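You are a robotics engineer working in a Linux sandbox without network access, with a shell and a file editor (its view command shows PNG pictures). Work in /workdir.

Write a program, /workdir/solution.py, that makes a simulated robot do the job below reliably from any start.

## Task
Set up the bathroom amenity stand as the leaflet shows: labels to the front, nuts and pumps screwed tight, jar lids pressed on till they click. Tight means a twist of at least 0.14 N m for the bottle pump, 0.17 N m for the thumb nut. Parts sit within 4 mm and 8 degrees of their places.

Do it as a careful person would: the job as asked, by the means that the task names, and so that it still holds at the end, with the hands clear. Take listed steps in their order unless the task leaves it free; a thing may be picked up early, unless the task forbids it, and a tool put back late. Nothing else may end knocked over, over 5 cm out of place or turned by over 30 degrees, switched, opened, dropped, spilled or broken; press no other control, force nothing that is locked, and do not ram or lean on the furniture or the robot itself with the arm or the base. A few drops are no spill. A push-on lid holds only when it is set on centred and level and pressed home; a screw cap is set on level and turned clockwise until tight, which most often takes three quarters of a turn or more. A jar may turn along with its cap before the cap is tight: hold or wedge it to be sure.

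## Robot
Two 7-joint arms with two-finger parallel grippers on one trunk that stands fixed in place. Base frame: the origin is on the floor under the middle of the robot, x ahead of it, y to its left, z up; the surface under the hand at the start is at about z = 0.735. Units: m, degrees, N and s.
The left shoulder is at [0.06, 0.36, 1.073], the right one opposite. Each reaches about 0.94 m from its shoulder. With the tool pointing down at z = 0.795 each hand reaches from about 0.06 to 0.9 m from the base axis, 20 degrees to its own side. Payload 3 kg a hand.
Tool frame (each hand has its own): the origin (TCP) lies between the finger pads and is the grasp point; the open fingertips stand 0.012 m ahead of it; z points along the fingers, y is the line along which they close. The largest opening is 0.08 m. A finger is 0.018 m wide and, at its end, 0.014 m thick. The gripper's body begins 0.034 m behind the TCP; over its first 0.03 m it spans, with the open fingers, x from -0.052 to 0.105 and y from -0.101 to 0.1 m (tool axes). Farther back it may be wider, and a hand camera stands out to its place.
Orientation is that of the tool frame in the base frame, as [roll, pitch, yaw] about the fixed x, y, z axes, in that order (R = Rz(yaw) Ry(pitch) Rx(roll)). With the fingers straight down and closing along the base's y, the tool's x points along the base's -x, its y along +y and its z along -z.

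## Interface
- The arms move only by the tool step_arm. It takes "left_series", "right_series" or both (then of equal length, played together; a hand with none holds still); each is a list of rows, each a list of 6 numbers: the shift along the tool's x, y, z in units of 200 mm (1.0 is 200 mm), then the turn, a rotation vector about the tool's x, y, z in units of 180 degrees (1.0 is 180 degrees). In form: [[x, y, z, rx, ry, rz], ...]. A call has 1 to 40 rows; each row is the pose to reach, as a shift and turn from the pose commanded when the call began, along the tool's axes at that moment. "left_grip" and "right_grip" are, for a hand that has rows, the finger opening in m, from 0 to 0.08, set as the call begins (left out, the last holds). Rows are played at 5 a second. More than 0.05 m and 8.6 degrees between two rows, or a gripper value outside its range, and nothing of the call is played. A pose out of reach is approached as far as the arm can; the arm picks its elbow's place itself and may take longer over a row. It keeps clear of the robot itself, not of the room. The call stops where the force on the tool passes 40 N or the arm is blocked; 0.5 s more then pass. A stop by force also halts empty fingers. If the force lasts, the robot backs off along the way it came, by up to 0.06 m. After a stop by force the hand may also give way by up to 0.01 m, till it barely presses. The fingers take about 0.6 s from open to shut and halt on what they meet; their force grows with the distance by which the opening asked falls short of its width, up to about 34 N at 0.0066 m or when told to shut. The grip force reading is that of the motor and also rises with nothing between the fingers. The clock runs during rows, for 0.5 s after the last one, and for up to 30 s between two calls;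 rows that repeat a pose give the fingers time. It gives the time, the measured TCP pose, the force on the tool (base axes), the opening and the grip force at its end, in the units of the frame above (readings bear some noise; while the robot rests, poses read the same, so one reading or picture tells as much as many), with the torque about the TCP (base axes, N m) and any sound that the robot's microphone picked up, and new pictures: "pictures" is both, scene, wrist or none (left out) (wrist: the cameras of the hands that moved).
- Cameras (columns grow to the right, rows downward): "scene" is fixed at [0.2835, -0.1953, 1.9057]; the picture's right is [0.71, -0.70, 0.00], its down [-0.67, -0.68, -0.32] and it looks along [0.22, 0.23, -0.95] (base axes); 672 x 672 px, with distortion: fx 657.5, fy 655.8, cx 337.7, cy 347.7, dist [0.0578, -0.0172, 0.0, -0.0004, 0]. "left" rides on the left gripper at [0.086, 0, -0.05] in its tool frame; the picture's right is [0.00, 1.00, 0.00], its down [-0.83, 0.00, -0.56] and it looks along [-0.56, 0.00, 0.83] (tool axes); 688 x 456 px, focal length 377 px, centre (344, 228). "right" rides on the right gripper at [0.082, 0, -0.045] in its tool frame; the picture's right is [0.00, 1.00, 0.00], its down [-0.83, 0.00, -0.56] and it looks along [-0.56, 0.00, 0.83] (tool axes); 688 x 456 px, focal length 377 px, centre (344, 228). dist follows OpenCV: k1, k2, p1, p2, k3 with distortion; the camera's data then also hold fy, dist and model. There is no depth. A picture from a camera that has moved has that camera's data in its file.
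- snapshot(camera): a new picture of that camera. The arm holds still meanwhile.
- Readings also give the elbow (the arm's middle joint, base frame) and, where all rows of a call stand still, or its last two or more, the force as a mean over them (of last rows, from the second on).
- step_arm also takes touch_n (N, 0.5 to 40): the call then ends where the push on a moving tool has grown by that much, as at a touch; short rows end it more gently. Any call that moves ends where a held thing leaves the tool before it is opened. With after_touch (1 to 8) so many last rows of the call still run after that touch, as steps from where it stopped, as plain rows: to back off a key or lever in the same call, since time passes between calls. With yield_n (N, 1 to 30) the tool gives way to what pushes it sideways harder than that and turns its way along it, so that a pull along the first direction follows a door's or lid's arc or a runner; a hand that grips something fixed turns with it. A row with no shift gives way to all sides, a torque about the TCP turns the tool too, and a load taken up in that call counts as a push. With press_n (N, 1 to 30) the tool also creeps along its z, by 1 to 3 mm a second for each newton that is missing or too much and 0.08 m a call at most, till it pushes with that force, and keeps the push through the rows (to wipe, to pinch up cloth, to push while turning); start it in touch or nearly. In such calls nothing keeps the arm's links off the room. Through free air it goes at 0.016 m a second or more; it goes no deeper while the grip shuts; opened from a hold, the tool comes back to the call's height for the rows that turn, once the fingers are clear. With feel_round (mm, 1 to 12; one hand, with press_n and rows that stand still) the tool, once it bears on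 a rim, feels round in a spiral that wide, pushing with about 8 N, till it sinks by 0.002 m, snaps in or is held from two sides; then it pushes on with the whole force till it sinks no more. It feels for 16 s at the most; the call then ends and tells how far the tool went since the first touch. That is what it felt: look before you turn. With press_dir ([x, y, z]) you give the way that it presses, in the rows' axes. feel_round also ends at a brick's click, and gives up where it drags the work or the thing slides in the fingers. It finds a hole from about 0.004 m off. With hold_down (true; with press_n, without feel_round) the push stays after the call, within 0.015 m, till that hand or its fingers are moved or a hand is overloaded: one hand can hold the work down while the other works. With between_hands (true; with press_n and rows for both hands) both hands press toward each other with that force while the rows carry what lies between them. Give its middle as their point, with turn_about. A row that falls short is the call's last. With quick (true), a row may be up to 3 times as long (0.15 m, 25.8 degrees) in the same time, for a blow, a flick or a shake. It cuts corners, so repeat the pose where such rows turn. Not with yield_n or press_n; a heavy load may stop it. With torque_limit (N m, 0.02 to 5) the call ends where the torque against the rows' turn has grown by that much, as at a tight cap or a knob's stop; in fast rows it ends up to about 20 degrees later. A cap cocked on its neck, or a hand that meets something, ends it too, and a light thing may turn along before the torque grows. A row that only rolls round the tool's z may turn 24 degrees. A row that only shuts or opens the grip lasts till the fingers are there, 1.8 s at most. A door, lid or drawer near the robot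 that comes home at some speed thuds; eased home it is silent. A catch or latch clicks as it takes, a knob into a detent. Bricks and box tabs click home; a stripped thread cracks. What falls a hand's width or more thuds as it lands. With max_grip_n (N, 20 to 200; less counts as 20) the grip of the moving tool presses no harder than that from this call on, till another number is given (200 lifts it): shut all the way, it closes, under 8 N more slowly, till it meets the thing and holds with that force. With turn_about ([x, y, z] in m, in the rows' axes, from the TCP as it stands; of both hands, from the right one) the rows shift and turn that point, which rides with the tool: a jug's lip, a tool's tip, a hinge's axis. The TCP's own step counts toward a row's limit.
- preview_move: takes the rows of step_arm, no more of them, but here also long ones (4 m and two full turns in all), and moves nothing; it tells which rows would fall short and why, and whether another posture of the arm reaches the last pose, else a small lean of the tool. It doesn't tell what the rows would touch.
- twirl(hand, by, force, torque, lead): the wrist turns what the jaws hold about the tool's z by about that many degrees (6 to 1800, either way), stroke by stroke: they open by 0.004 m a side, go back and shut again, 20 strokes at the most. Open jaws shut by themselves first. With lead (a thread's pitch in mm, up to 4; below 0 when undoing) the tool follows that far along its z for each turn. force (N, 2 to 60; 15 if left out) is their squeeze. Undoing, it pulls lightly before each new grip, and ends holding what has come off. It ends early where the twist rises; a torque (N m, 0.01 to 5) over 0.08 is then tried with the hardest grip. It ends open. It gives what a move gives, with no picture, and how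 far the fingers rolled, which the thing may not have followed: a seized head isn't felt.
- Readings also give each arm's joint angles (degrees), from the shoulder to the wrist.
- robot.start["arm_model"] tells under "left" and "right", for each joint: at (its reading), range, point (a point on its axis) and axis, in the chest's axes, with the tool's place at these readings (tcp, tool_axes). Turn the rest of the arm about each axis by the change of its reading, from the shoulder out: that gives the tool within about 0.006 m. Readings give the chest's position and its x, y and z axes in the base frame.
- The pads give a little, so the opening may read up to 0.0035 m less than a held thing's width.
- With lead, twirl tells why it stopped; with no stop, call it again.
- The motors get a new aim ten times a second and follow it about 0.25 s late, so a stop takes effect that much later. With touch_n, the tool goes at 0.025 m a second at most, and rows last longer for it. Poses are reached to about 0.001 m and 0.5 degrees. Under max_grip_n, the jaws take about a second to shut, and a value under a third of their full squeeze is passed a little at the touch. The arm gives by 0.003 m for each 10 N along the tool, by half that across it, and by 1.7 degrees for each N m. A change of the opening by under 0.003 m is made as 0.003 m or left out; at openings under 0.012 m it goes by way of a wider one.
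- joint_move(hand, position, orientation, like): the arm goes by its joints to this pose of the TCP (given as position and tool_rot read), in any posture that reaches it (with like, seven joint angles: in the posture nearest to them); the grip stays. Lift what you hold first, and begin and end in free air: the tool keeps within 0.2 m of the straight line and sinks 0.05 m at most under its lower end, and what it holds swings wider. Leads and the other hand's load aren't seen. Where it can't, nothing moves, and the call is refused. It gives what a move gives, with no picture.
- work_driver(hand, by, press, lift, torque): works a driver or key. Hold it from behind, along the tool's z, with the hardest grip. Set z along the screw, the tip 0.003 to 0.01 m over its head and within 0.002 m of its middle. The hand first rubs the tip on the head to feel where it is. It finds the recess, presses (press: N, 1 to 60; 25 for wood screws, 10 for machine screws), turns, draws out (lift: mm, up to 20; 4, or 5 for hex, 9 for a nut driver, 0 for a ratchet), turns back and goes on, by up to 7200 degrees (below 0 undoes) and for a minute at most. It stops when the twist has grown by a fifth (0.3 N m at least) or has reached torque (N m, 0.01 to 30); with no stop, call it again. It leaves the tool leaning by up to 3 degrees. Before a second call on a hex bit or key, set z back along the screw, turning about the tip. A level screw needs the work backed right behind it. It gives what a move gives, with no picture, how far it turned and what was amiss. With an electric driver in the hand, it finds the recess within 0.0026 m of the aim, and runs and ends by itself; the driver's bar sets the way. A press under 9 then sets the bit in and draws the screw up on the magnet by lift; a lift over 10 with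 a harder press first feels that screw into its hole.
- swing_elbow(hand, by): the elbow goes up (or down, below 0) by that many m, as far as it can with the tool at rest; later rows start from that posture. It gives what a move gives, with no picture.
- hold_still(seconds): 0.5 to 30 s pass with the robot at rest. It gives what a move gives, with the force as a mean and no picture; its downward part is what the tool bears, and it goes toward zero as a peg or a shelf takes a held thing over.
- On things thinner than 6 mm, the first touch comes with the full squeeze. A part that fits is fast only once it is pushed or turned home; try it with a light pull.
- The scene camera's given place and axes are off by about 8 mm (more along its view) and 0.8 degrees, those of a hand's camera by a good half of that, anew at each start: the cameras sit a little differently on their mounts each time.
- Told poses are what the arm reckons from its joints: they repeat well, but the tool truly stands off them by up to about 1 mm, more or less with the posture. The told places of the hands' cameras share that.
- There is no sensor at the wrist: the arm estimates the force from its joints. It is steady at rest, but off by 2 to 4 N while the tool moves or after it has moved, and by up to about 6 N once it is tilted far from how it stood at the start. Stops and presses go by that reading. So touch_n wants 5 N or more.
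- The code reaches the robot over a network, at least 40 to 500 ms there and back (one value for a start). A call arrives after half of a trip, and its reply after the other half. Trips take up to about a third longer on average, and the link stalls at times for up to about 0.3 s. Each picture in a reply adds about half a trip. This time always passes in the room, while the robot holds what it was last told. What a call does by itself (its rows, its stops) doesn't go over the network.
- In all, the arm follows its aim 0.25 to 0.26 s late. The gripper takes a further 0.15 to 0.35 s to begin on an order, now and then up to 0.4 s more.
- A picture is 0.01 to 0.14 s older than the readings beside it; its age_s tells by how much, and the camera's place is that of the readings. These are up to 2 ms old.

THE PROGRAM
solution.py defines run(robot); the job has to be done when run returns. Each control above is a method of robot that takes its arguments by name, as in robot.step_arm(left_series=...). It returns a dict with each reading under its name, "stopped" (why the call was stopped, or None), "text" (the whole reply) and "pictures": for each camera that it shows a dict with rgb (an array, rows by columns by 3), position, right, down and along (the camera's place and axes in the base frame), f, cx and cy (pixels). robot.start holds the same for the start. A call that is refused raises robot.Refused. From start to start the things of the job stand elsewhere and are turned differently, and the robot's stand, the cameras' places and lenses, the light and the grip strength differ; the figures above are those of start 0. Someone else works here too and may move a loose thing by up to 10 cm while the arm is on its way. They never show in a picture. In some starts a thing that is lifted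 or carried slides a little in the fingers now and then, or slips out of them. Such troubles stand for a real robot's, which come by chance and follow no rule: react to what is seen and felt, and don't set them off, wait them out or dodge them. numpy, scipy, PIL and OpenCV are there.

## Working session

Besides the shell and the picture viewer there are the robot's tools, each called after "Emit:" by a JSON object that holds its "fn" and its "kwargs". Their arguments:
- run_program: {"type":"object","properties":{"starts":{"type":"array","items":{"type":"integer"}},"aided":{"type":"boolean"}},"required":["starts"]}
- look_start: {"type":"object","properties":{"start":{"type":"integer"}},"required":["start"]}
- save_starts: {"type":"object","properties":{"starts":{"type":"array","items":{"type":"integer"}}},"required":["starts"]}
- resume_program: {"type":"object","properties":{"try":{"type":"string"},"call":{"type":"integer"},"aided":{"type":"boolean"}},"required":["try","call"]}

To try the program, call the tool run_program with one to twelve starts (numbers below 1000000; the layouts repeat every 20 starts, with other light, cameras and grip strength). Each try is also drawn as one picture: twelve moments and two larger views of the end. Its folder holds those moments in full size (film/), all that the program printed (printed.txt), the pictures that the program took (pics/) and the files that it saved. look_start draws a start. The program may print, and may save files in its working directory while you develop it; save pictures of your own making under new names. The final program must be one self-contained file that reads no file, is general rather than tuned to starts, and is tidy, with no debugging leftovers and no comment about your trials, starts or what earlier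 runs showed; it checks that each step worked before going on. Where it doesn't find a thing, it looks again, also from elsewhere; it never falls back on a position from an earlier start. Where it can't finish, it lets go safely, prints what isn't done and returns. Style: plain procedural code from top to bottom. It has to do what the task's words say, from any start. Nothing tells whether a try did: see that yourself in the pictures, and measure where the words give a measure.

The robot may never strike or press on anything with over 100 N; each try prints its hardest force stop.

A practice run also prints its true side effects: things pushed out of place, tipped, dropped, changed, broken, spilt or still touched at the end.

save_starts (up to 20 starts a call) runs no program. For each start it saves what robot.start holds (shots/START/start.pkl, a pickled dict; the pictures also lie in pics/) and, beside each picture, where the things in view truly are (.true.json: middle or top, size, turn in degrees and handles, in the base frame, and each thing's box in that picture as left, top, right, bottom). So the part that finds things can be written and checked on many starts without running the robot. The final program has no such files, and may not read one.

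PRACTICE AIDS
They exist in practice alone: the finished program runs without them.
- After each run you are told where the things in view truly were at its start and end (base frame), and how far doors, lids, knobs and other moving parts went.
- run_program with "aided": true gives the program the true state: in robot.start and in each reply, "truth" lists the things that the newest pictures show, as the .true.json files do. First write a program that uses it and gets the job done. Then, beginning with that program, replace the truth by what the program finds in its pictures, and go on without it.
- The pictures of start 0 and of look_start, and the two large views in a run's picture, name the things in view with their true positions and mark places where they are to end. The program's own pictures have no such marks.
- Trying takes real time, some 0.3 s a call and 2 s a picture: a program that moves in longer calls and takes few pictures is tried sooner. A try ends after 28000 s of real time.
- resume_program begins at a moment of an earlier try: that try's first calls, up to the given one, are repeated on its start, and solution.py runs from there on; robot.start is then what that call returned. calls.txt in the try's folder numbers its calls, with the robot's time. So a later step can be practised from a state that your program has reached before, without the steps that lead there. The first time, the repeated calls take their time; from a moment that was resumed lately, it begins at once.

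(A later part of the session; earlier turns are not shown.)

```bash
cd /workdir/src; cat a_shapes.py
```

```text
"""Sets up the bathroom amenity stand.

Lengths are in mm and angles in degrees. A pose is a 4 x 4 matrix in the stand's frame: the origin
lies on the table under the middle of the stand, x points to its back, y to its left and z up.
"""
import cv2
import numpy as np
from scipy.optimize import least_squares
from scipy.spatial import ConvexHull
from scipy.spatial.transform import Rotation

# ---------------------------------------------------------------- poses

UP = np.array([0.0, 0.0, 1.0])
DOWN = np.diag([-1.0, 1.0, -1.0, 1.0])


def pose(x=0.0, y=0.0, z=0.0, yaw=0.0, pitch=0.0, roll=0.0):
    turn = Rotation.from_euler("xyz", [roll, pitch, yaw], degrees=True)
    return frame(turn.as_matrix(), [x, y, z])


def frame(axes, origin):
    """Pose, or array of poses, with these axes and this origin."""
    result = np.zeros(np.shape(axes)[:-2] + (4, 4))
    result[..., :3, :3], result[..., :3, 3], result[..., 3, 3] = axes, origin, 1.0
    return result


def nudge(step):
    """Pose, or array of poses, from a shift and a rotation vector."""
    step = np.asarray(step, float)
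    return frame(Rotation.from_rotvec(step[..., 3:], degrees=True).as_matrix(), step[..., :3])


def as_step(place):
    return np.r_[place[:3, 3], Rotation.from_matrix(place[:3, :3]).as_rotvec(degrees=True)]


def shifted(place, shift):
    return frame(place[..., :3, :3], place[..., :3, 3] + shift)


def inv(place):
    return np.linalg.inv(place)


def moved(place, points):
    return points @ np.swapaxes(place[..., :3, :3], -1, -2) + place[..., None, :3, 3]


def norm(vectors):
    return np.linalg.norm(vectors, axis=-1)


def unit(vectors):
    return vectors / (norm(vectors)[..., None] + 1e-9)


def dot(a, b):
    return (a * b).sum(-1)


def angle(a, b):
    return np.degrees(np.arccos(np.clip(dot(unit(a), unit(b)), -1, 1)))


# ---------------------------------------------------------------- shapes


def ring(z, a, b=None, corner=None, count=40):
    """Level outline at height z: a circle, or a rectangle with round corners."""
    b, corner = b or a, a if corner is None else corner
    t = (np.arange(count) + 0.5) * 2 * np.pi / count
    x = np.sign(np.cos(t)) * (a - corner) + corner * np.cos(t)
    y = np.sign(np.sin(t)) * (b - corner) + corner * np.sin(t)
    return np.c_[x, y, np.full(count, z)]


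def stack(*rings):
    """Corner points of a convex solid."""
    return np.vstack([ring(*sizes) for sizes in rings])


def block(x0, x1, y0, y1, z0, z1, corner=0.0, place=np.eye(4)):
    """Box with round upright edges: its pose, half sizes and corner radius."""
    middle = pose((x0 + x1) / 2, (y0 + y1) / 2, (z0 + z1) / 2)
    return place @ middle, np.abs([x1 - x0, y1 - y0, z1 - z0]) / 2, corner


def rod(radius, z0, z1, x=0.0, y=0.0):
    return block(x - radius, x + radius, y - radius, y + radius, z0, z1, radius)


def bundle(blocks):
    """The blocks as arrays: inverse poses, half sizes and corner radii."""
    places, halves, corners = zip(*blocks)
    return inv(np.array(places)), np.array(halves), np.array(corners, float)


def distances(blocks, points):
    """Signed distance from each block of a bundle to each point."""
    inverse, half, corner = blocks
    local = np.abs(moved(inverse, points)) - half[:, None]
    x, y = local[..., 0] + corner[:, None], local[..., 1] + corner[:, None]
    side = np.hypot(np.maximum(x, 0), np.maximum(y, 0)) + np.minimum(np.maximum(x, y), 0)
    side, z = side - corner[:, None], local[..., 2]
    return np.hypot(np.maximum(side, 0), np.maximum(z, 0)) + np.minimum(np.maximum(side, z), 0)


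def patch(xs, ys, zs):
    """All points that have one each of these coordinates."""
    return np.stack(np.meshgrid(xs, ys, zs), -1).reshape(-1, 3).astype(float)


def shell(blocks, spacing):
    """Points that cover the surface of these blocks."""
    points = []
    for place, half, corner in blocks:
        grid = patch(*(np.linspace(-h, h, int(np.ceil(2 * h / spacing)) + 1) for h in half))
        grid = grid[(np.abs(grid) > half - 1e-6).any(1)]
        core = np.clip(grid[:, :2], corner - half[:2], half[:2] - corner)
        out = grid[:, :2] - core
        grid[:, :2] = core + unit(out) * np.minimum(norm(out), corner)[:, None]
        points.append(moved(place, grid))
    return np.vstack(points)


def grips(width, heights, yaws, leans, cost=0.0, backs=(0,), spots=((0, 0),)):
    """Ways to hold a thing: the tool's pose in the thing's frame, the width there and a cost."""
    return [(pose(*spot, z, yaw, lean) @ DOWN @ pose(z=-back), width, cost + 0.15 * rank + back / 20)
            for rank, (spot, z) in enumerate((spot, z) for spot in spots for z in heights)
            for yaw in yaws for lean in leans for back in backs]


ROUND, SQUARE = range(0, 360, 15), range(0, 360, 90)
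SLIGHT = (0, 6, -6, 12, -12, 19, -19, 26, -26, 34, -34)
SLANT = SLIGHT + (45, -45, 56, -56, 68, -68)
STEEP = SLANT + (79, -79, 90, -90, 101, -101, 112, -112)
BELOW = [180 + lean for lean in SLANT]
LABEL = np.array([[-22, -17.1, 23], [-22, 17.1, 23], [-22, 17.1, 62.7], [-22, -17.1, 62.7]])
CARD = np.array([[0, -27.5, 0], [0, 27.5, 0], [0, 27.5, 74], [0, -27.5, 74]])
AHEAD = np.array([1.0, 0.0, 0.0])
ON_ITS_SIDE = [pose(pitch=90) @ pose(yaw=yaw) for yaw in SQUARE]
ON_ITS_HEAD = [pose(pitch=180)]

# solids: convex pieces of the outline; lines: sharp edges, with the way they face; blocks: the room
# that the thing takes; yaws: turns about its axis that leave its place the same; rests: ways to lie;
# settle: the tilt from which it safely drops on to its foot.
KINDS = {
    "bottle": dict(
        solids=[stack((0, 20, 20, 3), (2.5, 22, 22, 4.8), (76.6, 21.9, 21.9, 4.8), (79, 19, 19, 3.8)),
                stack((79, 10.7), (101, 10.7), (102, 10))],
        lines=[(ring(102, 7.7), UP), (LABEL, -AHEAD)],
        blocks=[block(-22, 22, -22, 22, 0, 79, 4.8), rod(10.7, 79, 102)],
        grips=grips(21.4, [95], ROUND, SLANT)
        + grips(44, [48, 60, 35, 72, 22], SQUARE, STEEP, 0.3, (0, 10, 18)),
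        yaws=[0], rests=ON_ITS_SIDE, settle=7),
    "bar": dict(
        solids=[stack((0, 19, 130, 0, 4), (8, 19, 130, 0, 4))],
        lines=[(ring(8, 12.4) + [0, y, 0], UP) for y in (-65, 0, 65)]
        + [(ring(8, 3.7, count=16) + [0, y, 0], UP) for y in (-115, 115)],
        blocks=[block(-19, 19, -130, 130, 0, 8)],
        grips=grips(38, [13.7, 9], (90, 270), (0,))
        + grips(38, [14.7, 9], (90, 270), SLIGHT[1:], 0.3, spots=((0, 0), (0, 20), (0, -20))),
        yaws=[0, 180], rests=[], settle=14),
    "nut": dict(
        solids=[stack((0, 11), (1, 11.9), (11, 11.9), (17, 10.4))],
        lines=[(ring(17, 10.4), UP)],
        blocks=[rod(11.8, 0, 17)],
        grips=grips(23, [14.5], ROUND, SLIGHT) + grips(23, [12], ROUND, STEEP, 0.2, (3, 6))
        + grips(23, [4], ROUND, BELOW, 0.2, (2, 6)),
        yaws=ROUND, rests=ON_ITS_SIDE[:1] + ON_ITS_HEAD, settle=24),
    "pump": dict(
        solids=[stack((0, 15), (15.5, 14.8), (19, 12.5)), stack((23, 10.7), (36, 10.7), (37, 9.8)),
                moved(pose(z=33.05, pitch=-90), stack((5, 2.65, 3.2, 1.8, 16), (24.4, 2.65, 3.2, 1.8, 16))),
                stack((-73, 2.5, 2.5, 2.5, 12), (0, 2.5, 2.5, 2.5, 12))],
        lines=[],
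        blocks=[rod(15, 0, 17), rod(11, 17, 37), block(-24.5, 0, -3.2, 3.2, 30.5, 36), rod(2.5, -73, 0)],
        grips=grips(30, [15, 17.5], [yaw for yaw in ROUND if abs(yaw % 180 - 90) > 40], SLIGHT)
        + grips(30, [12, 15], ROUND, STEEP[9:], 0.2, (2, 5)),
        yaws=[0], rests=ON_ITS_SIDE, settle=0),
    "sign": dict(
        solids=[stack((0, 2.4, 27.5, 0, 4), (74, 2.4, 27.5, 0, 4))],
        lines=[(CARD + 2.4 * way, way) for way in (AHEAD, -AHEAD)],
        blocks=[block(-2.4, 2.4, -27.5, 27.5, 0, 74)],
        grips=grips(4.8, [68], (90, 270), SLIGHT)
        + grips(55, [62, 50], (0, 180), STEEP, 1.0, (0, 11, 13.5, 16, 19)),
        yaws=[0, 180], rests=ON_ITS_SIDE[:1], settle=0),
    "jar": dict(
        solids=[stack((0, 21), (1.2, 22), (52, 22.1))],
        lines=[(ring(52, 18.8), UP), (ring(52, 22.1), UP)],
        blocks=[rod(22, 0, 52)],
        grips=grips(44, [44, 50, 30], ROUND, STEEP) + grips(44, [22, 10], ROUND, BELOW),
        yaws=ROUND, rests=ON_ITS_SIDE[:1] + ON_ITS_HEAD, settle=14),
    "lid": dict(
        solids=[stack((6.5, 22.4), (17, 22.4), (17.4, 22.1)), stack((0, 18.3), (6.5, 18.3))],
        lines=[(ring(17.4, 22.1), UP), (ring(0, 18.3), -UP)],
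        blocks=[rod(22.5, 6.5, 17.5), rod(18.3, 0, 6.5)],
        grips=grips(44.5, [19], ROUND, SLANT) + grips(44.5, [3.5, 1], ROUND, BELOW),
        yaws=ROUND, rests=ON_ITS_SIDE[:1] + ON_ITS_HEAD, settle=24),
    "mug": dict(
        solids=[stack((0, 24.9), (1.5, 25.9), (78, 28.6))],
        lines=[(ring(78, 25.3), UP), (ring(78, 28.6), UP)],
        blocks=[rod(27.3, 0, 39), rod(28.6, 39, 78)],
        grips=grips(57, [70, 77], ROUND, SLANT) + grips(55.5, [52, 38], ROUND, STEEP, 0.3, (0, 8))
        + grips(54.5, [26, 14], ROUND, BELOW, 0, (0, 8)),
        yaws=ROUND, rests=[pose(pitch=88)] + ON_ITS_HEAD, settle=14),
    "dish": dict(
        solids=[stack((0, 25.2, 36.5, 4.4), (1.5, 26.4, 37.7, 5.4), (24, 26.8, 38.1, 5.4))],
        lines=[(ring(24, 23.7, 35, 2.4), UP), (ring(24, 26.7, 38, 5.4), UP)],
        blocks=[block(-26.7, 26.7, -38, 38, 0, 8, 5.4), block(-26.7, -23.7, -35, 35, 8, 24),
                block(23.7, 26.7, -35, 35, 8, 24), block(-24, 24, -38, -35, 8, 24),
                block(-24, 24, 35, 38, 8, 24)],
        grips=grips(53.4, [24.5, 18], (90, 270), SLANT) + grips(53.4, [6, 0], (90, 270), BELOW)
        + grips(3, [24.5], (90, 270), SLIGHT, 0.3, spots=((-25.2, 0), (25.2, 0)))
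        + grips(3, [25], (0, 180), SLANT, 1.0, spots=((0, -36.5), (0, 36.5))),
        yaws=[0, 180], rests=ON_ITS_SIDE[:2] + ON_ITS_HEAD, settle=24),
    "soap": dict(
        solids=[stack(*[(z, 18 - cut, 28 - cut, 7.7 - cut)
                        for rise, cut in ((6.7, 0), (3.5, 0.8), (1.1, 3.1), (0, 6.5))
                        for z in (rise, 26 - rise)])],
        lines=[],
        blocks=[block(-18, 18, -28, 28, 0, 26, 7.7)],
        grips=grips(56, [24.5], (0, 180), SLIGHT[:5]) + grips(56, [18], (0, 180), STEEP, 0.3, (0, 6))
        + grips(36, [18], (90, 270), STEEP, 0.3, (0, 6)),
        yaws=[0, 180], rests=ON_ITS_SIDE[:2], settle=24),
}

# What tells a thing's foot from its top: light points, dark points and the way they face.
PRINTS = dict(nut=[(ring(0, 7.5, count=12), ring(0, 1.2, count=6), -UP)],
              sign=[(patch(2.4 * way[0], range(-10, 11, 2), (61, 62.5, 64)),
                     patch(2.4 * way[0], range(-10, 11, 2), (11.5, 13)), way) for way in (AHEAD, -AHEAD)])

# The stand: heights, light-floored pockets (x, y, half sizes, corner radius) and posts.
BOARD, FLOOR, SLAB, POST, STUD = 9.0, 16.9, 27.4, 98.0, 115.0
SLAB_OUTLINE = (-1.0, 0.0, 85.35, 186.7, 0.0)
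POCKETS = [(45, y, 22.5, 22.5, 0) for y in (107, 42, -23)] \
    + [(-45, y, 27.1, 27.1, 27.1) for y in (148, 78)] \
    + [(-45, y, 22.6, 22.6, 22.6) for y in (12, -50)] + [(-45, -132.2, 27.65, 38.8, 0)]
POSTS = (157, -73)

# What stands fixed round the stand. The first blocks are tops on which things rest.
TOPS = [block(-385, 485, -614, 659, -100, 0), block(-120, 188, -428, 428, -50, BOARD),
        block(-86.4, 84.4, -186.7, 186.7, -50, SLAB)]
FIXTURES = [rod(8, SLAB, POST, 45, y) for y in POSTS] + [rod(2.7, POST, STUD, 45, y) for y in POSTS] \
    + [block(120, 170, 231, 414, 0, 90), block(10, 60, -412, -398, 0, 23),
       block(130, 180, 84, 92, 0, 21), block(130, 180, -92, -84, 0, 21)]
WALLS = [block(48, 900, 540, 760, -100, 1500), block(-900, 900, -900, -614, -100, 1500),
         block(485, 900, -900, 900, -100, 1500),
         block(0, 200, -335, 335, -100, 310, place=pose(212, pitch=24))]

# The leaflet's steps: each part with its kind, its colour, its place and the part that it goes on.
PARTS = [
    ("shampoo bottle", "bottle", "orange", (45, 107, FLOOR), None),
    ("shower gel bottle", "bottle", "green", (45, 42, FLOOR), None),
    ("body lotion bottle", "bottle", "purple", (45, -23, FLOOR), None),
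    ("locking bar", "bar", "metal", (45, 42, POST), None),
    ("left thumb nut", "nut", "brass", (45, 157, 106), "locking bar"),
    ("right thumb nut", "nut", "brass", (45, -73, 106), "locking bar"),
    ("shampoo pump", "pump", "black", (45, 107, 107), "shampoo bottle"),
    ("shower gel pump", "pump", "black", (45, 42, 107), "shower gel bottle"),
    ("body lotion pump", "pump", "black", (45, -23, 107), "body lotion bottle"),
    ("sign", "sign", "teal", (45.4, -138.2, FLOOR), None),
    ("blue jar", "jar", "blue", (-45, 12, FLOOR), None),
    ("pink jar", "jar", "pink", (-45, -50, FLOOR), None),
    ("blue jar's lid", "lid", "tan", (-45, 12, 62.4), "blue jar"),
    ("pink jar's lid", "lid", "tan", (-45, -50, 62.4), "pink jar"),
    ("right mug", "mug", "white", (-45, 78, FLOOR), None),
    ("left mug", "mug", "white", (-45, 148, FLOOR), None),
    ("soap dish", "dish", "white", (-45, -132.2, FLOOR), None),
    ("soap", "soap", "yellow", (-45, -132.2, FLOOR + 8.2), "soap dish"),
]

# For each kind: how far over its place it is let go or starts to screw, and how deep it is in by then.
SEATS = dict(bottle=(0, 10.5), bar=(0, 21), nut=(6.4, 3), pump=(9.5, 76), sign=(0, 10.5), jar=(0, 10.5),
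             lid=(0, 6.5), mug=(0, 10.5), dish=(0, 10.5), soap=(5.3, 13))
CAPS = ("nut", "pump", "lid")

# Where the holders beside the stand would have their parts; these are the first poses to be checked.
HOLDERS = dict(bar=[pose(155, 0, 21)], sign=[pose(35, -405, BOARD, 90)],
               pump=[pose(145, y, 90) for y in (261, 323, 385)])

# ---------------------------------------------------------------- state

arms = {}    # for each hand: readings, calibration and what it holds
things = {}  # for each part: kind, colour, pose and whether it is in its place
link = {}    # the robot and its last reply
```

```bash
cd /workdir/src; cat e_plan.py f_parts.py
```

```text
# ---------------------------------------------------------------- planning

NO_MOVE = dict(cost=np.inf)


def way_out(tool):
    """The way by which open fingers come to a thing and leave it: upward, between the jaws."""
    return unit(UP - tool[:3, 1] * tool[2, 1])


def room_cost(hand, name, place, grip, width):
    """What the lack of room round the thing costs for this grip, and the opening to use there."""
    tool, own = place @ grip, blocks_of(name, place)
    key = (hand, width, tuple(np.round(tool[:3].ravel() + 0.001, 2)))
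    if key not in link["rooms"]:
        blocks, above = obstacles(hand, [name], own), shifted(tool, 60 * way_out(tool))
        way = [shifted(tool, back * way_out(tool)) for back in (0, 15, 35)] \
            + [shifted(above, rise * UP) for rise in (0, 45, 100)]
        best = (np.inf, 0)
        for slack, cost in ((2.5, 0.9), (5, 0.3), (9, 0.0)):
            wide, room = min(width + 2 * slack, 80), np.inf
            for step in way:
                room = np.minimum(room, gaps(hand, step, hand_points(wide), blocks))
                if room.min() < -1:
                    break
            if room.min() > -1:
                tight = max(8 - room[len(TOPS):-len(own)].min(), 0) / 5 + 2 * max(-room.min(), 0)
                best = min(best, (cost + tight, wide))
            elif room[:-len(own)].min() < -1:
                break
        link["rooms"][key] = best
    return link["rooms"][key]


def reach_cost(hand, tools):
    """The strain at these poses and above them, with a surcharge near poses that have failed."""
    cost = np.maximum(strain(hand, tools), strain(hand, shifted(tools, 80 * UP)))
    for failed in arms[hand]["failed"]:
        apart = norm(tools[:, :3, 3] - failed[:3, 3]) / 120 + norm(tools[:, :3, 0] - failed[:3, 0]) \
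            + 2 * norm(tools[:, :3, 2] - failed[:3, 2])
        cost = cost + 2 * np.maximum(1 - apart, 0)
    return cost


def best_put(hand, name, grip, width, targets, limit=9.0):
    """The cheapest of the target poses for a thing that is held by this grip."""
    overhang = max(1 - moved(targets[0] @ grip, hand_points(width + 10)[0][:2 * len(FINGER)])[:, 2].min(), 0)
    targets = shifted(targets, overhang * UP)
    best, costs = NO_MOVE, reach_cost(hand, targets @ grip) + (overhang / 4) ** 2
    for index in np.argsort(costs):
        if costs[index] >= min(limit, best["cost"] - 0.05):
            break
        cost, wide = room_cost(hand, name, targets[index], grip, width)
        if costs[index] + cost < min(limit, best["cost"]):
            best = dict(cost=costs[index] + cost, target=targets[index], release=wide)
    return best


def askew_grips(name, place):
    """Grips for a thing that is far off or hemmed in: the usual ones, shifted and tipped to gain room."""
    kind, random, found = KINDS[things[name]["kind"]], np.random.default_rng(2), []
    holds, _, prices = (np.array(column) for column in zip(*kind["grips"]))
    bounds, skin = np.array([6, 0.01, 6, 26, 8, 32]), shell(kind["blocks"], 2.5)

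    def squeeze(index, change):
        """The changed grip, centred on the thing; its width; how much narrower it is 5 mm less deep."""
        grip = holds[index] @ nudge(change)
        x, y, z = moved(inv(grip), skin).T
        beside = [3 * (np.maximum(np.abs(x) - 9, 0) + np.maximum(z - tip, 0)) for tip in (12.5, 7.5)]
        full, less = [np.array([(y - off).max(), (-y - off).max()]) for off in beside]
        return grip @ pose(y=(full[0] - full[1]) / 2), full.sum(), (full - less).max()

    def wants(change, index, hand, blocks):
        grip, width, taper = squeeze(index, change)
        tool, body, count = place @ grip, hand_points(width + 5), len(kind["blocks"])
        room = np.min([gaps(hand, shifted(tool, back * way_out(tool)), body, blocks) for back in (0, 25)], 0)
        arm = posture(hand, tool)
        short = np.r_[3 * (2.5 - room[:len(TOPS)]), 7 - room[len(TOPS):-count], 6 * (0.7 - room[-count:]),
                      3 * (taper - 3.5), 2 * (width - 70), arm["span"] - 704,
                      abs(arm["roll"] - np.mean(ROLL_RANGE[hand])) - 137]
        return np.r_[np.maximum(short, 0) ** 2 / 4, change / bounds * [1, 0, 1, 1.6, 0.5, 1.6], prices[index]]

    for hand in arms:
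        blocks = obstacles(hand, [name], blocks_of(name, place))
        indices, changes = random.integers(len(holds), size=30000), random.uniform(-bounds, bounds, (30000, 6))
        able = np.flatnonzero(strain(hand, place @ holds[indices] @ nudge(changes)) < 3.5)[:1200]
        for k in sorted(able, key=lambda k: norm(wants(changes[k], indices[k], hand, blocks)))[:16]:
            fit = least_squares(lambda step: wants(step - 50, indices[k], hand, blocks), changes[k] + 50,
                                bounds=(50 - bounds, 50 + bounds), diff_step=1e-4, x_scale=bounds, max_nfev=35)
            grip, width, taper = squeeze(indices[k], fit.x - 50)
            if taper < 6 and width < 74:
                found.append((grip, width, prices[indices[k]] + np.abs(fit.x[[3, 5]] - 50).sum() / 15))
    return found


def best_move(name, place, targets, lean=180, more=(), limit=9.0):
    """The cheapest hand, grip and target for bringing the thing from its place to one of the targets.

    lean limits the tool's slant at the target; more holds grips beside the usual ones.
    """
    options = KINDS[things[name]["kind"]]["grips"] + list(more)
    holds, widths, prices = (np.array(column) for column in zip(*options))
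    slant = angle((targets[0] @ holds)[:, :3, 2], -UP)
    hands, best = list(arms), dict(cost=limit)
    costs = np.array([prices + reach_cost(hand, place @ holds) for hand in hands])
    bounds = costs + np.where(slant < lean, lean_cost(slant), np.inf)
    for side, index in zip(*np.unravel_index(np.argsort(bounds, axis=None)[:6000], bounds.shape)):
        if bounds[side, index] >= best["cost"] - 0.1:
            break
        hand, grip, width, cost = hands[side], holds[index], widths[index], costs[side, index]
        if cost + reach_cost(hand, targets @ grip).min() < best["cost"]:
            room, wide = room_cost(hand, name, place, grip, width)
            put = best_put(hand, name, grip, width, targets, best["cost"] - cost - room)
            if put is not NO_MOVE:
                best = dict(put, cost=cost + room + put["cost"], hand=hand, grip=grip, width=width,
                            wide=wide, targets=targets)
    return best if "hand" in best else NO_MOVE


def seats(name):
    """The poses in which the part can be set into its place."""
    kind = things[name]["kind"]
    seat = shifted(things[name]["goal"], SEATS[kind][0] * UP)
    return np.array([seat @ pose(yaw=yaw) for yaw in KINDS[kind]["yaws"]])


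def free_places(name, attitude=np.eye(4)):
    """Poses in which the thing, tipped like attitude, can be set down on free table between the arms."""
    kind, middle = things[name]["kind"], inv(arms["left"]["stand"])[1, 3]
    blocks, skin = bundle(TOPS[1:] + part_blocks([name])), shell(KINDS[kind]["blocks"], 15)
    centred = frame(attitude[:3, :3], np.zeros(3))
    centred = shifted(centred, -middle_of(kind, centred) * [1, 1, 0] - lowest(kind, centred) * UP)
    yaws = KINDS[kind]["yaws"] if kind == "bar" else ROUND[::2]
    spots = []
    for x in (-170, -205, -240, -280):
        for y in middle + np.arange(-240, 241, 40):
            places = np.array([pose(x, y, 0, yaw) @ centred for yaw in yaws])
            places = places[places[:, 0, 2] < 0.4]
            room = distances(blocks, moved(places, skin).reshape(-1, 3)).min(1)
            if room.min() > 12:
                crowd = np.maximum(80 - room[2:], 0).sum() / 60
                spots.append((abs(y - middle) / 150 + abs(x + 175) / 100 + crowd, len(spots), places))
    if not spots:
        raise RuntimeError("no free room on the table")
    return np.vstack([places for _, _, places in sorted(spots)[:4]])


def plan_move(name, park=False):
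    """The next move for a part: into its place if that can be done well, else on to free table."""
    link["rooms"], thing = {}, things[name]
    kind, place, detour = thing["kind"], thing["pose"], 1 + 1.5 * thing["moves"]
    lean = dict(nut=2, lid=2, pump=70, sign=70).get(kind, 36)
    move = NO_MOVE if park else dict(best_move(name, place, seats(name), lean, limit=12), final=True)
    if move["cost"] > 3 and kind not in ("pump", "sign"):
        upright = free_places(name)
        relay = best_move(name, place, upright, limit=11)
        if relay["cost"] > 3:
            attitude = place if levelled(kind, place, 50) is None else levelled(kind, place, 50)
            aside = best_move(name, place, free_places(name, attitude), more=askew_grips(name, place), limit=20)
            if aside["cost"] + (0 if attitude[2, 2] > 0.9 else 4 + detour) < relay["cost"]:
                relay = aside
        onward = best_move(name, upright[0], seats(name), lean)["cost"] if np.isfinite(move["cost"]) else 0
        if relay["cost"] + detour + onward < move["cost"]:
            move = dict(relay, final=False)
    if not np.isfinite(move["cost"]):
        raise RuntimeError("no grip has room")
    log("plan", name, move["hand"], "final" if move["final"] else "relay", move["cost"], "grip", as_step(move["grip"] @ DOWN), move["width"], move["wide"], move["release"], "to", as_step(move["target"]))  # DEV
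    return move

# ---------------------------------------------------------------- keeping track of the parts

TABLE = ((-380, -610), (400, 600))
SIDE_AIMS = ((-120, 260), (-130, 420), (150, 440), (150, 280), (30, 350))
MIDDLE_AIMS = ((170, 90), (0, 80), (-200, 90), (-270, 330))


def around(point):
    """The region to which a thing at this point may have been moved."""
    return point[:2] - 140, point[:2] + 140


def hand_for(point):
    """The hand to look at this point with: the one that is at work, unless it is too far off."""
    def effort(hand):
        way = moved(arms[hand]["stand"], point[None])[0] - arms[hand]["shoulder"]
        return max(norm(way[:2]), 760) + 0.2 * abs(way[1]) + 70 * arms[hand]["resting"]

    return min(arms, key=effort)


def sweep(hand, aims):
    """Pictures of these points, mirrored to the hand's own half of the table."""
    side, views = 1 if hand == "left" else -1, []
    for x, y in aims:
        views.append(look(hand, np.array([x, y * side, 30.0]), 300, views))
    return views


def take_stock(views, without=None):
    """Searches the views for the loose parts that are missing or no longer where they were."""
    loose = [name for name in things if not things[name]["done"] and name != without]
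    for name in sorted(loose, key=lambda name: (things[name]["pose"] is None, things[name]["colour"] == "white")):
        thing = things[name]
        near, hints = TABLE, HOLDERS.get(thing["kind"], [])
        if thing["pose"] is not None:
            middle = middle_of(thing["kind"], thing["pose"])
            chosen = best_views(views, middle, name)
            if len(chosen) < 2 or support(name, thing["pose"], chosen) > 0.5:
                continue
            near, hints = around(middle), [thing["pose"]]
        mark, place = search(name, views, near, hints)
        if thing["pose"] is None or mark < 0.55 or norm(middle_of(thing["kind"], place) - middle) > 3:  # DEV
            log("stock", name, mark, None if place is None else as_step(place))  # DEV
        if mark > 0.55:
            thing["pose"] = place


def survey():
    """Calibrates both hands on the stand and finds the parts."""
    for name, kind, colour, goal, base in PARTS:
        things[name] = dict(kind=kind, colour=colour, goal=pose(*goal), base=base, pose=None, moves=0,
                            fastened=False, done=False)
    first, views, backdrops = find_stand(), [], []
    for hand in (first, other(first)):
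        seen = measure_stand(hand)
        feel_height(hand, seen)
        aim = np.array([240, 110 if hand == "left" else -110, 0])
        backdrops.append(look(hand, aim, 340, toward=np.array([0.6, 0, -0.8])))
        views += seen + sweep(hand, SIDE_AIMS)
    find_leaflet(backdrops)
    take_stock(views + backdrops)
    for kind in ("nut", "pump", "lid", "mug"):
        twins = sorted((thing for thing in things.values() if thing["kind"] == kind and thing["pose"] is not None),
                       key=lambda thing: thing["goal"][1, 3])
        for thing, place in zip(twins, sorted((thing["pose"] for thing in twins), key=lambda place: place[1, 3])):
            thing["pose"] = place


def locate(name, views=()):
    """Measures the part's pose anew from close by; if it isn't there, searches the whole table."""
    thing, kind, views = things[name], things[name]["kind"], list(views)
    for _ in range(4):
        if thing["pose"] is None:
            take_stock(sum((sweep(hand, SIDE_AIMS + MIDDLE_AIMS) for hand in arms), []))
        if thing["pose"] is None:
            break
        aim = middle_of(kind, thing["pose"])
        hand = views[0]["hand"] if views else hand_for(aim)
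        for count in (2, 3, 4, 5):
            while len(views) < count:
                views.append(look(hand, aim, 240, views, name))
            mark, place = search(name, views, around(aim), [thing["pose"]])
            sure = mark > 0.65
            if sure and kind == "bottle":
                place, sure = face_label(name, place, views)
            if sure or (count > 2 and mark < 0.65):
                break
        log("located", name, mark, sure, len(views), None if place is None else as_step(place), "views", [view["id"] for view in views])  # DEV
        thing["pose"] = place if mark > 0.45 else None
        if mark > 0.45 and norm(middle_of(kind, place) - aim) < 45:
            take_stock(views, name)
            return
        views = []
    raise RuntimeError("it isn't to be seen")


def stand_as_seen(view):
    """The stand's pose in this view, which shows the small errors of the arm in this posture."""
    seen, sigma = np.eye(4), np.array([1.5, 1.5, 0.7, 0.1, 0.1, 0.2])
    for reach in (9, 5, 3):
        points, spots, normals = stand_edges(dict(view, told=seen_told(view, seen)), reach)
        if len(points) < 30:
            return np.eye(4)

        def misses(change):
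            local = moved(inv(camera_pose(view)) @ nudge(change), points)
            return dot(pixels(view, local) - spots, normals)

        change = as_step(seen)
        for scale in (reach, reach / 3, reach / 6):
            weight = 1 / np.hypot(misses(change), scale) / np.sqrt(max(1, len(points) / 60))
            change = least_squares(lambda step: np.r_[weight * misses(step), step / sigma], change, method="lm").x
        seen = nudge(change)
    log("stand seen", as_step(seen), len(points), np.median(np.abs(misses(change))))  # DEV
    return seen if np.median(np.abs(misses(change))) < 0.7 else np.eye(4)


def seen_told(view, seen):
    stand = arms[view["hand"]]["stand"]
    return stand @ inv(seen) @ inv(stand) @ view["told"]


def fit_in_hand(view):
    """Corrects the grip by what the hand's camera shows of the held thing; tells if it has slid."""
    arm = arms[view["hand"]]
    name, tool = arm["holds"], inv(arm["stand"]) @ view["tool"]
    believed = tool @ inv(arm["grip"])
    place = fit_pose(name, believed, [view], (5, 4, 3, 2), (0.5, 0.3, 0.3, 0.5, 0.7, 1), tool)
    steady = best = agreement(name, place, view)[0]
    if steady < 0.75:
        for sag in (0, 3, 6, 10, 15):
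            for tip in (0, 5, -5, 11, -11, 20, -20, 32, -32):
                start = shifted(tool @ pose(pitch=tip) @ inv(arm["grip"]), -sag * way_out(tool))
                trial = fit_pose(name, start, [view], (8, 5, 3, 2), (3, 0.3, 3, 1, 6, 2), tool)
                mark, share = agreement(name, trial, view)
                mark = mark * min(1, 4 * share) - 0.002 * (sag + abs(tip))
                if mark > max(best, steady + 0.12):
                    best, place = mark, trial
    change = as_step(inv(tool) @ place @ arm["grip"])
    log("in hand", name, steady, best, change, "view", view["id"])  # DEV
    arm["grip"] = inv(place) @ tool
    return norm(change[:3]) > 2.5 or norm(change[3:]) > 2.5
```

```bash
cd /workdir/src; cat g_hands.py h_main.py; cat z_dev.py
```

```text
# ---------------------------------------------------------------- handling

STILL = [np.zeros(6)]
THREADS = dict(nut=(1.0, 245, 32), pump=(3.0, 180, 40))  # lead, stroke and opening for the way back


def glide(hand, goal, step, **options):
    """Moves straight to the goal in steps of this length; tells why it stopped."""
    return follow(hand, between(tool_pose(hand), goal, step, 3) + [goal] * 2, **options)


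def grasp(name, move, force=200):
    """Checks from just above that the thing is still there, and shuts the fingers on it."""
    hand, thing = move["hand"], things[name]
    tool = thing["pose"] @ move["grip"]
    link["aim"] = hand, tool
    travel(hand, shifted(tool, 60 * way_out(tool)), move["wide"], picture=True)
    view = take_view(hand)
    place = fit_pose(name, thing["pose"], [view], (8, 6, 4, 3, 2), (2, 2, 0.3, 0.3, 0.3, 1))
    mark, share = agreement(name, place, view)
    log("before grasp", name, mark, share, as_step(place @ inv(pose(*place[:3, 3]))  @ inv(frame(thing["pose"][:3, :3], np.zeros(3))))[3:], (place - thing["pose"])[:3, 3], "view", view["id"])  # DEV
    if mark < 0.4 and share > 0.3:
        link["aim"] = None
        raise RuntimeError("it has been moved")
    if mark > 0.5:
        thing["pose"], tool = place, place @ move["grip"]
    stopped = glide(hand, shifted(tool, 42 * way_out(tool)), 10) or glide(hand, tool, 3, touch_n=9)
    if stopped and norm((tool_pose(hand) - tool)[:3, 3]) > 2.5:
        raise RuntimeError("the fingers met something")
    play(hand, STILL, 0, max_grip_n=force)
    if not -4 < opening(hand) - move["width"] < 3 or opening(hand) < 1:
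        play(hand, STILL, move["wide"])
        raise RuntimeError("the fingers didn't find it")
    arms[hand].update(holds=name, grip=move["grip"], width=opening(hand))


def pick(name, move):
    grasp(name, move)
    hand, rise = move["hand"], 85 if things[name]["kind"] == "pump" else 30
    if glide(hand, shifted(tool_pose(hand), rise * UP), 5, touch_n=14):
        raise RuntimeError("it can't be lifted")


def withdraw(hand):
    """Draws the open fingers away from a thing; gives a picture of it."""
    tool = tool_pose(hand)
    if glide(hand, shifted(tool, 60 * way_out(tool)), 5, picture=True, touch_n=11):
        glide(hand, tool, 3, touch_n=9)
        raise RuntimeError("the fingers are caught")
    return take_view(hand)


def release(hand, wide):
    """Lets go of the held thing; gives a picture of it."""
    arm = arms[hand]
    things[arm["holds"]]["pose"] = tool_pose(hand) @ inv(arm["grip"])
    arm.update(holds=None, grip=None)
    play(hand, STILL, wide)
    return withdraw(hand)


def aim_at(name, target, view):
    """The target as this view shows it: by the stand, or by the bottle or jar that takes the part."""
    seen, base = stand_as_seen(view), things[name]["base"]
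    if things[name]["kind"] in ("pump", "lid"):
        place = fit_pose(base, seen @ things[base]["goal"], [view], (6, 4, 3, 2), (1, 1, 0.1, 0.1, 0.1, 0.5))
        mark, share = agreement(base, place, view)
        log("base", base, mark, share, (place - seen @ things[base]["goal"])[:3, 3])  # DEV
        if mark > 0.5 and share > 0.2:
            seen = shifted(seen, (place - seen @ things[base]["goal"])[:3, 3] * [1, 1, 0])
    return seen @ target


def lower(hand, goal, depth, beyond):
    """Lowers the held thing into a seat of this depth till it bears; tells how far it stays above it."""
    entry = shifted(goal, (depth + 5) * UP)
    stopped = glide(hand, entry, 6)
    if depth > 30 and not stopped:
        stopped = glide(hand, shifted(goal, (depth - 8) * UP), 1.5, touch_n=7) \
            or glide(hand, shifted(goal, 8 * UP), 4, touch_n=8)
    if not stopped:
        glide(hand, shifted(goal, -beyond * UP), 1.2, touch_n=7)
    return (tool_pose(hand) - goal)[2, 3]


def feel_in(hand, goal):
    """Feels round on the rim for the seat; tells how far the thing stays above it."""
    play(hand, STILL * 5, press_n=8, feel_round=3, press_dir=(-tool_pose(hand)[2, :3]).tolist())
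    return (tool_pose(hand) - goal)[2, 3]


def start_thread(hand, width):
    """Turns a cap that has been set on as far as the arm can in one go; gives the opening to leave it by."""
    name, grip = arms[hand]["holds"], arms[hand]["grip"]
    place, lead = tool_pose(hand) @ inv(grip), THREADS[things[name]["kind"]][0]
    path, wide, link["rooms"] = [], width + 5, {}
    for turn in range(8, 185, 8):
        turned = place @ pose(z=-lead * turn / 360 - min(turn / 50, 0.6), yaw=-turn)
        cost, room = room_cost(hand, name, shifted(turned, UP), grip, width)
        if not np.isfinite(cost + strain(hand, turned @ grip)):
            break
        path, wide = path + [turned @ grip], room
    log("start thread", len(path) * 8)  # DEV
    if follow(hand, path + path[-1:], torque_limit=0.45):
        log("start thread stopped")  # DEV
    return wide


def put(name, move):
    """Carries the held thing to its target, seats it there and lets go; gives a picture of it."""
    hand, kind, arm = move["hand"], things[name]["kind"], arms[move["hand"]]
    depth = SEATS[kind][1] if move["final"] else move.get("depth", 0)
    slack = 1.4 if kind in THREADS else 3.5
    for _ in range(5):
        link["aim"] = hand, move["target"] @ arm["grip"]
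        travel(hand, shifted(move["target"], (depth + 28) * UP) @ arm["grip"], picture=True)
        view = take_view(hand)
        if fit_in_hand(view):
            link["rooms"] = {}
            move = dict(move, **best_put(hand, name, arm["grip"], move["width"], move["targets"], 20))
            if not np.isfinite(move["cost"]):
                raise RuntimeError("it has slid too far")
            continue
        goal = (aim_at(name, move["target"], view) if move["final"] else move["target"]) @ arm["grip"]
        above = lower(hand, goal, depth, 0 if kind == "soap" and move["final"] else 5)
        log("lowered", name, above)  # DEV
        if move["final"] and slack < above < depth + 3 and kind not in ("bar", "soap"):
            above = feel_in(hand, goal)
            log("felt", name, above, (tool_pose(hand) - goal)[:3, 3])  # DEV
        if not holding(hand):
            raise RuntimeError("it has slipped out")
        if above < (max(slack, 2) if move["final"] else 7):
            threaded = move["final"] and kind in THREADS
            return release(hand, start_thread(hand, move["width"]) if threaded else move["release"])
        glide(hand, shifted(goal, (depth + 15) * UP), 6)
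    raise RuntimeError("it doesn't go into its seat")


def holding(hand):
    return arms[hand]["holds"] is not None and opening(hand) > 0.5 * arms[hand]["width"]


def best_station(name, holds, width, turn=0):
    """The cheapest hand and grip for working on a thing where it is, with room for a clockwise turn."""
    link["rooms"], place, best = {}, things[name]["pose"], NO_MOVE
    for hand in arms:
        costs = reach_cost(hand, place @ holds) + 0.3 * arms[hand]["resting"]
        spare = posture(hand, place @ holds)["roll"] - turn - ROLL_RANGE[hand][0]
        costs = np.where(spare > 10, costs + np.maximum(30 - spare, 0) / 25, np.inf)
        for index in np.argsort(costs):
            if costs[index] < best["cost"]:
                room, wide = room_cost(hand, name, place, holds[index], width)
                if costs[index] + room < best["cost"]:
                    best = dict(cost=costs[index] + room, hand=hand, grip=holds[index], width=width, wide=wide)
    if best is NO_MOVE:
        raise RuntimeError("no hand has room there")
    return best


def clear_nozzle(hand):
    """Turns the jaws round a pump to where they have room to open wider than its nozzle reaches."""
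    across = tool_pose(hand)[:3, 1]
    turns = np.degrees(np.arctan2(across[1], across[0])) + np.array([-360, -180, 0, 180, 360])
    able = np.abs(roll_of(hand) - turns - np.mean(ROLL_RANGE[hand])) < 150
    roll(hand, min(turns[able], key=abs))
    play(hand, STILL, 62)


def tighten(name):
    """Screws a cap down, stroke by stroke, till it no longer turns."""
    thing, kind = things[name], things[name]["kind"]
    lead, stroke, wide = THREADS[kind]
    thing["pose"] = levelled(kind, thing["pose"], 30)
    usual, width, _ = KINDS[kind]["grips"][0]
    holds = np.array([grip for grip, _, _ in KINDS[kind]["grips"] if norm((grip - usual)[:3, 2:].ravel()) < 0.01])
    move = best_station(name, holds, width, stroke + 25)
    hand = move["hand"]
    grasp(name, move, 32)
    arms[hand]["holds"], home = None, tool_pose(hand)
    drop, ahead, stops = max(thing["pose"][2, 3] - thing["goal"][2, 3], 0) + 0.8, 0, 0
    due = 360 * drop / lead
    while stops < 3 and due > -900:
        if opening(hand) > width + 4:
            play(hand, STILL, 0)
        if abs(opening(hand) - width) > 4:
            play(hand, STILL, wide)
            raise RuntimeError("the fingers lost it")
        start, turn = tool_pose(hand), max(stroke - ahead, 25)
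        sink, near = np.clip(drop - (home - start)[2, 3], 0, lead * turn / 360), stops or due < turn
        stopped = roll(hand, turn, (0, 0, sink), 10 if near else 23.5, torque_limit=0.28 if near else 0.38)
        turned = (as_step(inv(start) @ tool_pose(hand))[5] + 60) % 360 - 60
        play(hand, STILL, wide)
        log("stroke", name, bool(stopped), turned, (home - start)[2, 3], due, stops)  # DEV
        due, ahead = due - max(turned, 30), ahead + turned
        stops = stops + 1 if stopped and turned < 100 else int(bool(stopped))
        if ahead > stroke - 3 and stops < 3:
            ahead -= stroke
            roll(hand, -stroke)
    thing.update(fastened=True, pose=tool_pose(hand) @ inv(move["grip"]))
    thing["pose"][2, 3] = thing["goal"][2, 3]
    if kind == "pump":
        clear_nozzle(hand)
    return withdraw(hand)


def press(name):
    """Presses a lid home with the fingertips."""
    things[name]["pose"] = levelled("lid", things[name]["pose"], 30)
    move = best_station(name, np.array([pose(z=36, yaw=yaw) @ DOWN for yaw in ROUND]), 0)
    hand, tool = move["hand"], things[name]["pose"] @ move["grip"]
    link["aim"] = hand, tool
    travel(hand, shifted(tool, 40 * UP), max(move["wide"] - 4, 0))
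    glide(hand, tool, 8)
    if not glide(hand, shifted(tool, -11 * UP), 1.2, touch_n=7):
        raise RuntimeError("the fingers didn't find it")
    for force in (14, 22, 30):
        play(hand, STILL * 8, press_n=force)
        log("press", force, tool_pose(hand)[2, 3], link["heard"])  # DEV
        if "snap" in link["heard"] and force > 20:
            break
    things[name]["fastened"] = "snap" in link["heard"]
    return withdraw(hand)


def set_aside(hand):
    """Puts the held thing back into a free holder or down on free table."""
    name, grip, link["rooms"] = arms[hand]["holds"], arms[hand]["grip"], {}
    kind, others = things[name]["kind"], bundle(part_blocks([name]))
    choices = [(np.array([place @ pose(yaw=yaw) for yaw in range(0, 360, 30 if kind == "pump" else 180)]), 76)
               for place in HOLDERS.get(kind, []) if kind != "bar" and distances(others, place[None, :3, 3]).min() > 5]
    if not choices:
        attitudes = [np.eye(4)] + KINDS[kind]["rests"]
        choices = [(free_places(name, attitude), 0) for attitude in attitudes]
    for targets, depth in choices:
        move = dict(best_put(hand, name, grip, arms[hand]["width"], targets, 20), hand=hand, final=False,
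                    targets=targets, width=arms[hand]["width"], depth=depth if kind == "pump" else 14 * (depth > 0))
        if np.isfinite(move["cost"]):
            return put(name, move)
    raise RuntimeError("there is no room to set it down")


def recover():
    """After a mishap, brings the hand at work into free air with nothing in it."""
    if link["aim"]:
        arms[link["aim"][0]]["failed"].append(link["aim"][1])
    link["aim"] = None
    for hand, arm in arms.items():
        if arm["resting"]:
            continue
        play(hand, STILL * 3)
        name = arm["holds"]
        if name and not holding(hand):
            log("lost", name)  # DEV
            place = tool_pose(hand) @ inv(arm["grip"])
            things[name]["pose"] = shifted(place, (BOARD - lowest(things[name]["kind"], place)) * UP)
            arm.update(holds=None, grip=None)
        if tool_pose(hand)[2, 3] < 230:
            glide(hand, shifted(tool_pose(hand), 45 * way_out(tool_pose(hand))), 5, touch_n=20)
        if arm["holds"]:
            try:
                set_aside(hand)
            except RuntimeError:
                if holding(hand):
                    glide(hand, shifted(tool_pose(hand), -tool_pose(hand)[2, 3] * UP), 2.5, touch_n=7)
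                if arm["holds"]:
                    release(hand, opening(hand) + 12)


# ---------------------------------------------------------------- the job


def offset_from_goal(name):
    """How far the part is from its place: sideways, in height and in degrees."""
    thing = things[name]
    kind, way = thing["kind"], (thing["pose"] - thing["goal"])[:3, 3]
    turn = angle(thing["pose"][:3, 2], UP)
    if kind != "pump" and len(KINDS[kind]["yaws"]) < 3:
        turn = min(norm(as_step(inv(thing["goal"] @ pose(yaw=yaw)) @ thing["pose"])[3:])
                   for yaw in KINDS[kind]["yaws"])
    return norm(way[:2]), way[2], turn


def advance(name, views):
    """Looks at the part and takes the next step with it; gives the pictures taken on leaving it."""
    thing = things[name]
    locate(name, views)
    kind, (aside, above, turn) = thing["kind"], offset_from_goal(name)
    log("offset", name, aside, above, turn)  # DEV
    loose = kind in ("nut", "pump", "lid") and not (thing["fastened"] and above < 2.5)
    if loose and aside < 4 and above < SEATS[kind][0] + 4 and turn < 12:
        return [press(name) if kind == "lid" else tighten(name)]
    if not loose and aside < 3.3 and abs(above) < 3.3 and turn < 6.5:
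        thing["done"] = True
        return []
    move = plan_move(name)
    thing.update(fastened=False, moves=thing["moves"] + (not move["final"]))
    pick(name, move)
    link["heard"] = ""
    return [put(name, move)]


def clear_bar(name, views):
    """Takes the bar off its supports, where the bottles would soon be in the hand's way."""
    locate(name, views)
    if things[name]["pose"][0, 3] < -125:
        return None
    move = plan_move(name, park=True)
    pick(name, move)
    return [put(name, move)]


def persist(step, name):
    """Repeats a step with a part till it has no more to do, with new tries after mishaps."""
    views = []
    for _ in range(10):
        try:
            link["aim"] = None
            views = step(name, views)
            if not views:
                return
        except (RuntimeError, link["robot"].Refused) as trouble:
            log("TROUBLE", name, trouble)  # DEV
            views = []
            recover()
    raise RuntimeError(f"the {name} can't be brought into its place")


def run(robot):
    wake(robot)
    try:
        survey()
        persist(clear_bar, "locking bar")
        for name in things:
            log("=====", name, link["reply"]["time_s"]); save_state(name)  # DEV
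            persist(advance, name)
    except (RuntimeError, robot.Refused) as trouble:
        print("Stopped:", trouble)
    for hand in arms:
        try:
            if not arms[hand]["resting"]:
                rest(hand)
        except (RuntimeError, robot.Refused) as trouble:
            print("Not back at rest:", trouble)
    undone = [name for name in things if not things[name]["done"]]
    print("Not done: " + ", ".join(undone) if undone else "The stand is set up.")


# ---- DEV
import pickle as _pickle, time as _time
_VIEWS, _T0, _CALLS = [], _time.time(), [0]
_LIMIT = 4200
np.set_printoptions(precision=2, suppress=True, linewidth=200)


def log(*a):
    with open("log.txt", "a") as f:
        print(*[round(float(x), 3) if isinstance(x, (float, np.floating)) else x for x in a], file=f)


def log_call(hand, steps, width, options):
    r = link["reply"]; _CALLS[0] += 1
    if _time.time() - _T0 > _LIMIT:
        raise TimeoutError("dev time limit")
    extra = [l for l in r["text"].split("\n") if not l.startswith(("left_", "right_", "chest", "time", "stops so", "stopped")) and "joints allow" not in l and "hardest press" not in l]
    p = posture(hand, tool_pose(hand)); t = tool_pose(hand)
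    log(f"  c{_CALLS[0]} {hand[0]} t{r['time_s']} n{len(steps)} w{width and round(width, 1)}", {k: v for k, v in options.items() if not k.startswith(hand) and k != "pictures"} or "", t[:3, 3].round(1), t[:3, 2], "W", round(opening(hand), 1), "F", reading(hand, "wrist_force"),
        "q", [round(q) for q in reading(hand, "joint angles")], "model", round(float(p["fold"])), round(float(p["roll"])), (r["stopped"] or "")[:110], extra or "")
    with open("post.txt", "a") as f:
        print(hand, *told_pose(hand)[:3].ravel(), *reading(hand, "joint angles"), *reading(hand, "elbow"), file=f)


def log_elbow(hand, before, square):
    after = np.array(reading(hand, "joint angles"))
    log("  e", hand[0], before.round(), "->", after.round(), "want", square.round(), link["reply"]["stopped"] or "")


def log_view(view, picture):
    view["id"] = len(_VIEWS)
    _VIEWS.append({**{k: v for k, v in view.items() if k != "rgb"}, "png": cv2.imencode(".png", np.asarray(picture["rgb"]))[1], "call": _CALLS[0], "truth": link["reply"].get("truth"),
                   "things": {n: dict(t) for n, t in things.items()}, "holds": arms[view["hand"]]["holds"], "grip": arms[view["hand"]]["grip"]})


def dump():
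    _pickle.dump(dict(views=_VIEWS, arms=arms, things=things), open("views.pkl", "wb"))
    log("real", _time.time() - _T0, "cpu", _time.process_time())


def save_state(name):
    _pickle.dump(dict(arms=arms, things=things, wall=WALLS[3], call=_CALLS[0]), open(f"state_{list(things).index(name):02d}.pkl", "wb"))


_run, _persist = globals().get("run"), globals().get("persist")


def persist(step, name):
    try:
        _persist(step, name)
    except RuntimeError as e:
        log("GAVE UP", name, e); print("gave up", name, e)
        link["gave"] = link.get("gave", 0) + 1
        if link["gave"] > 2:
            raise


def run(robot):
    import traceback
    try:
        _run(robot)
    except Exception:
        log(traceback.format_exc()); print(traceback.format_exc()[-500:])
    finally:
        dump()
```

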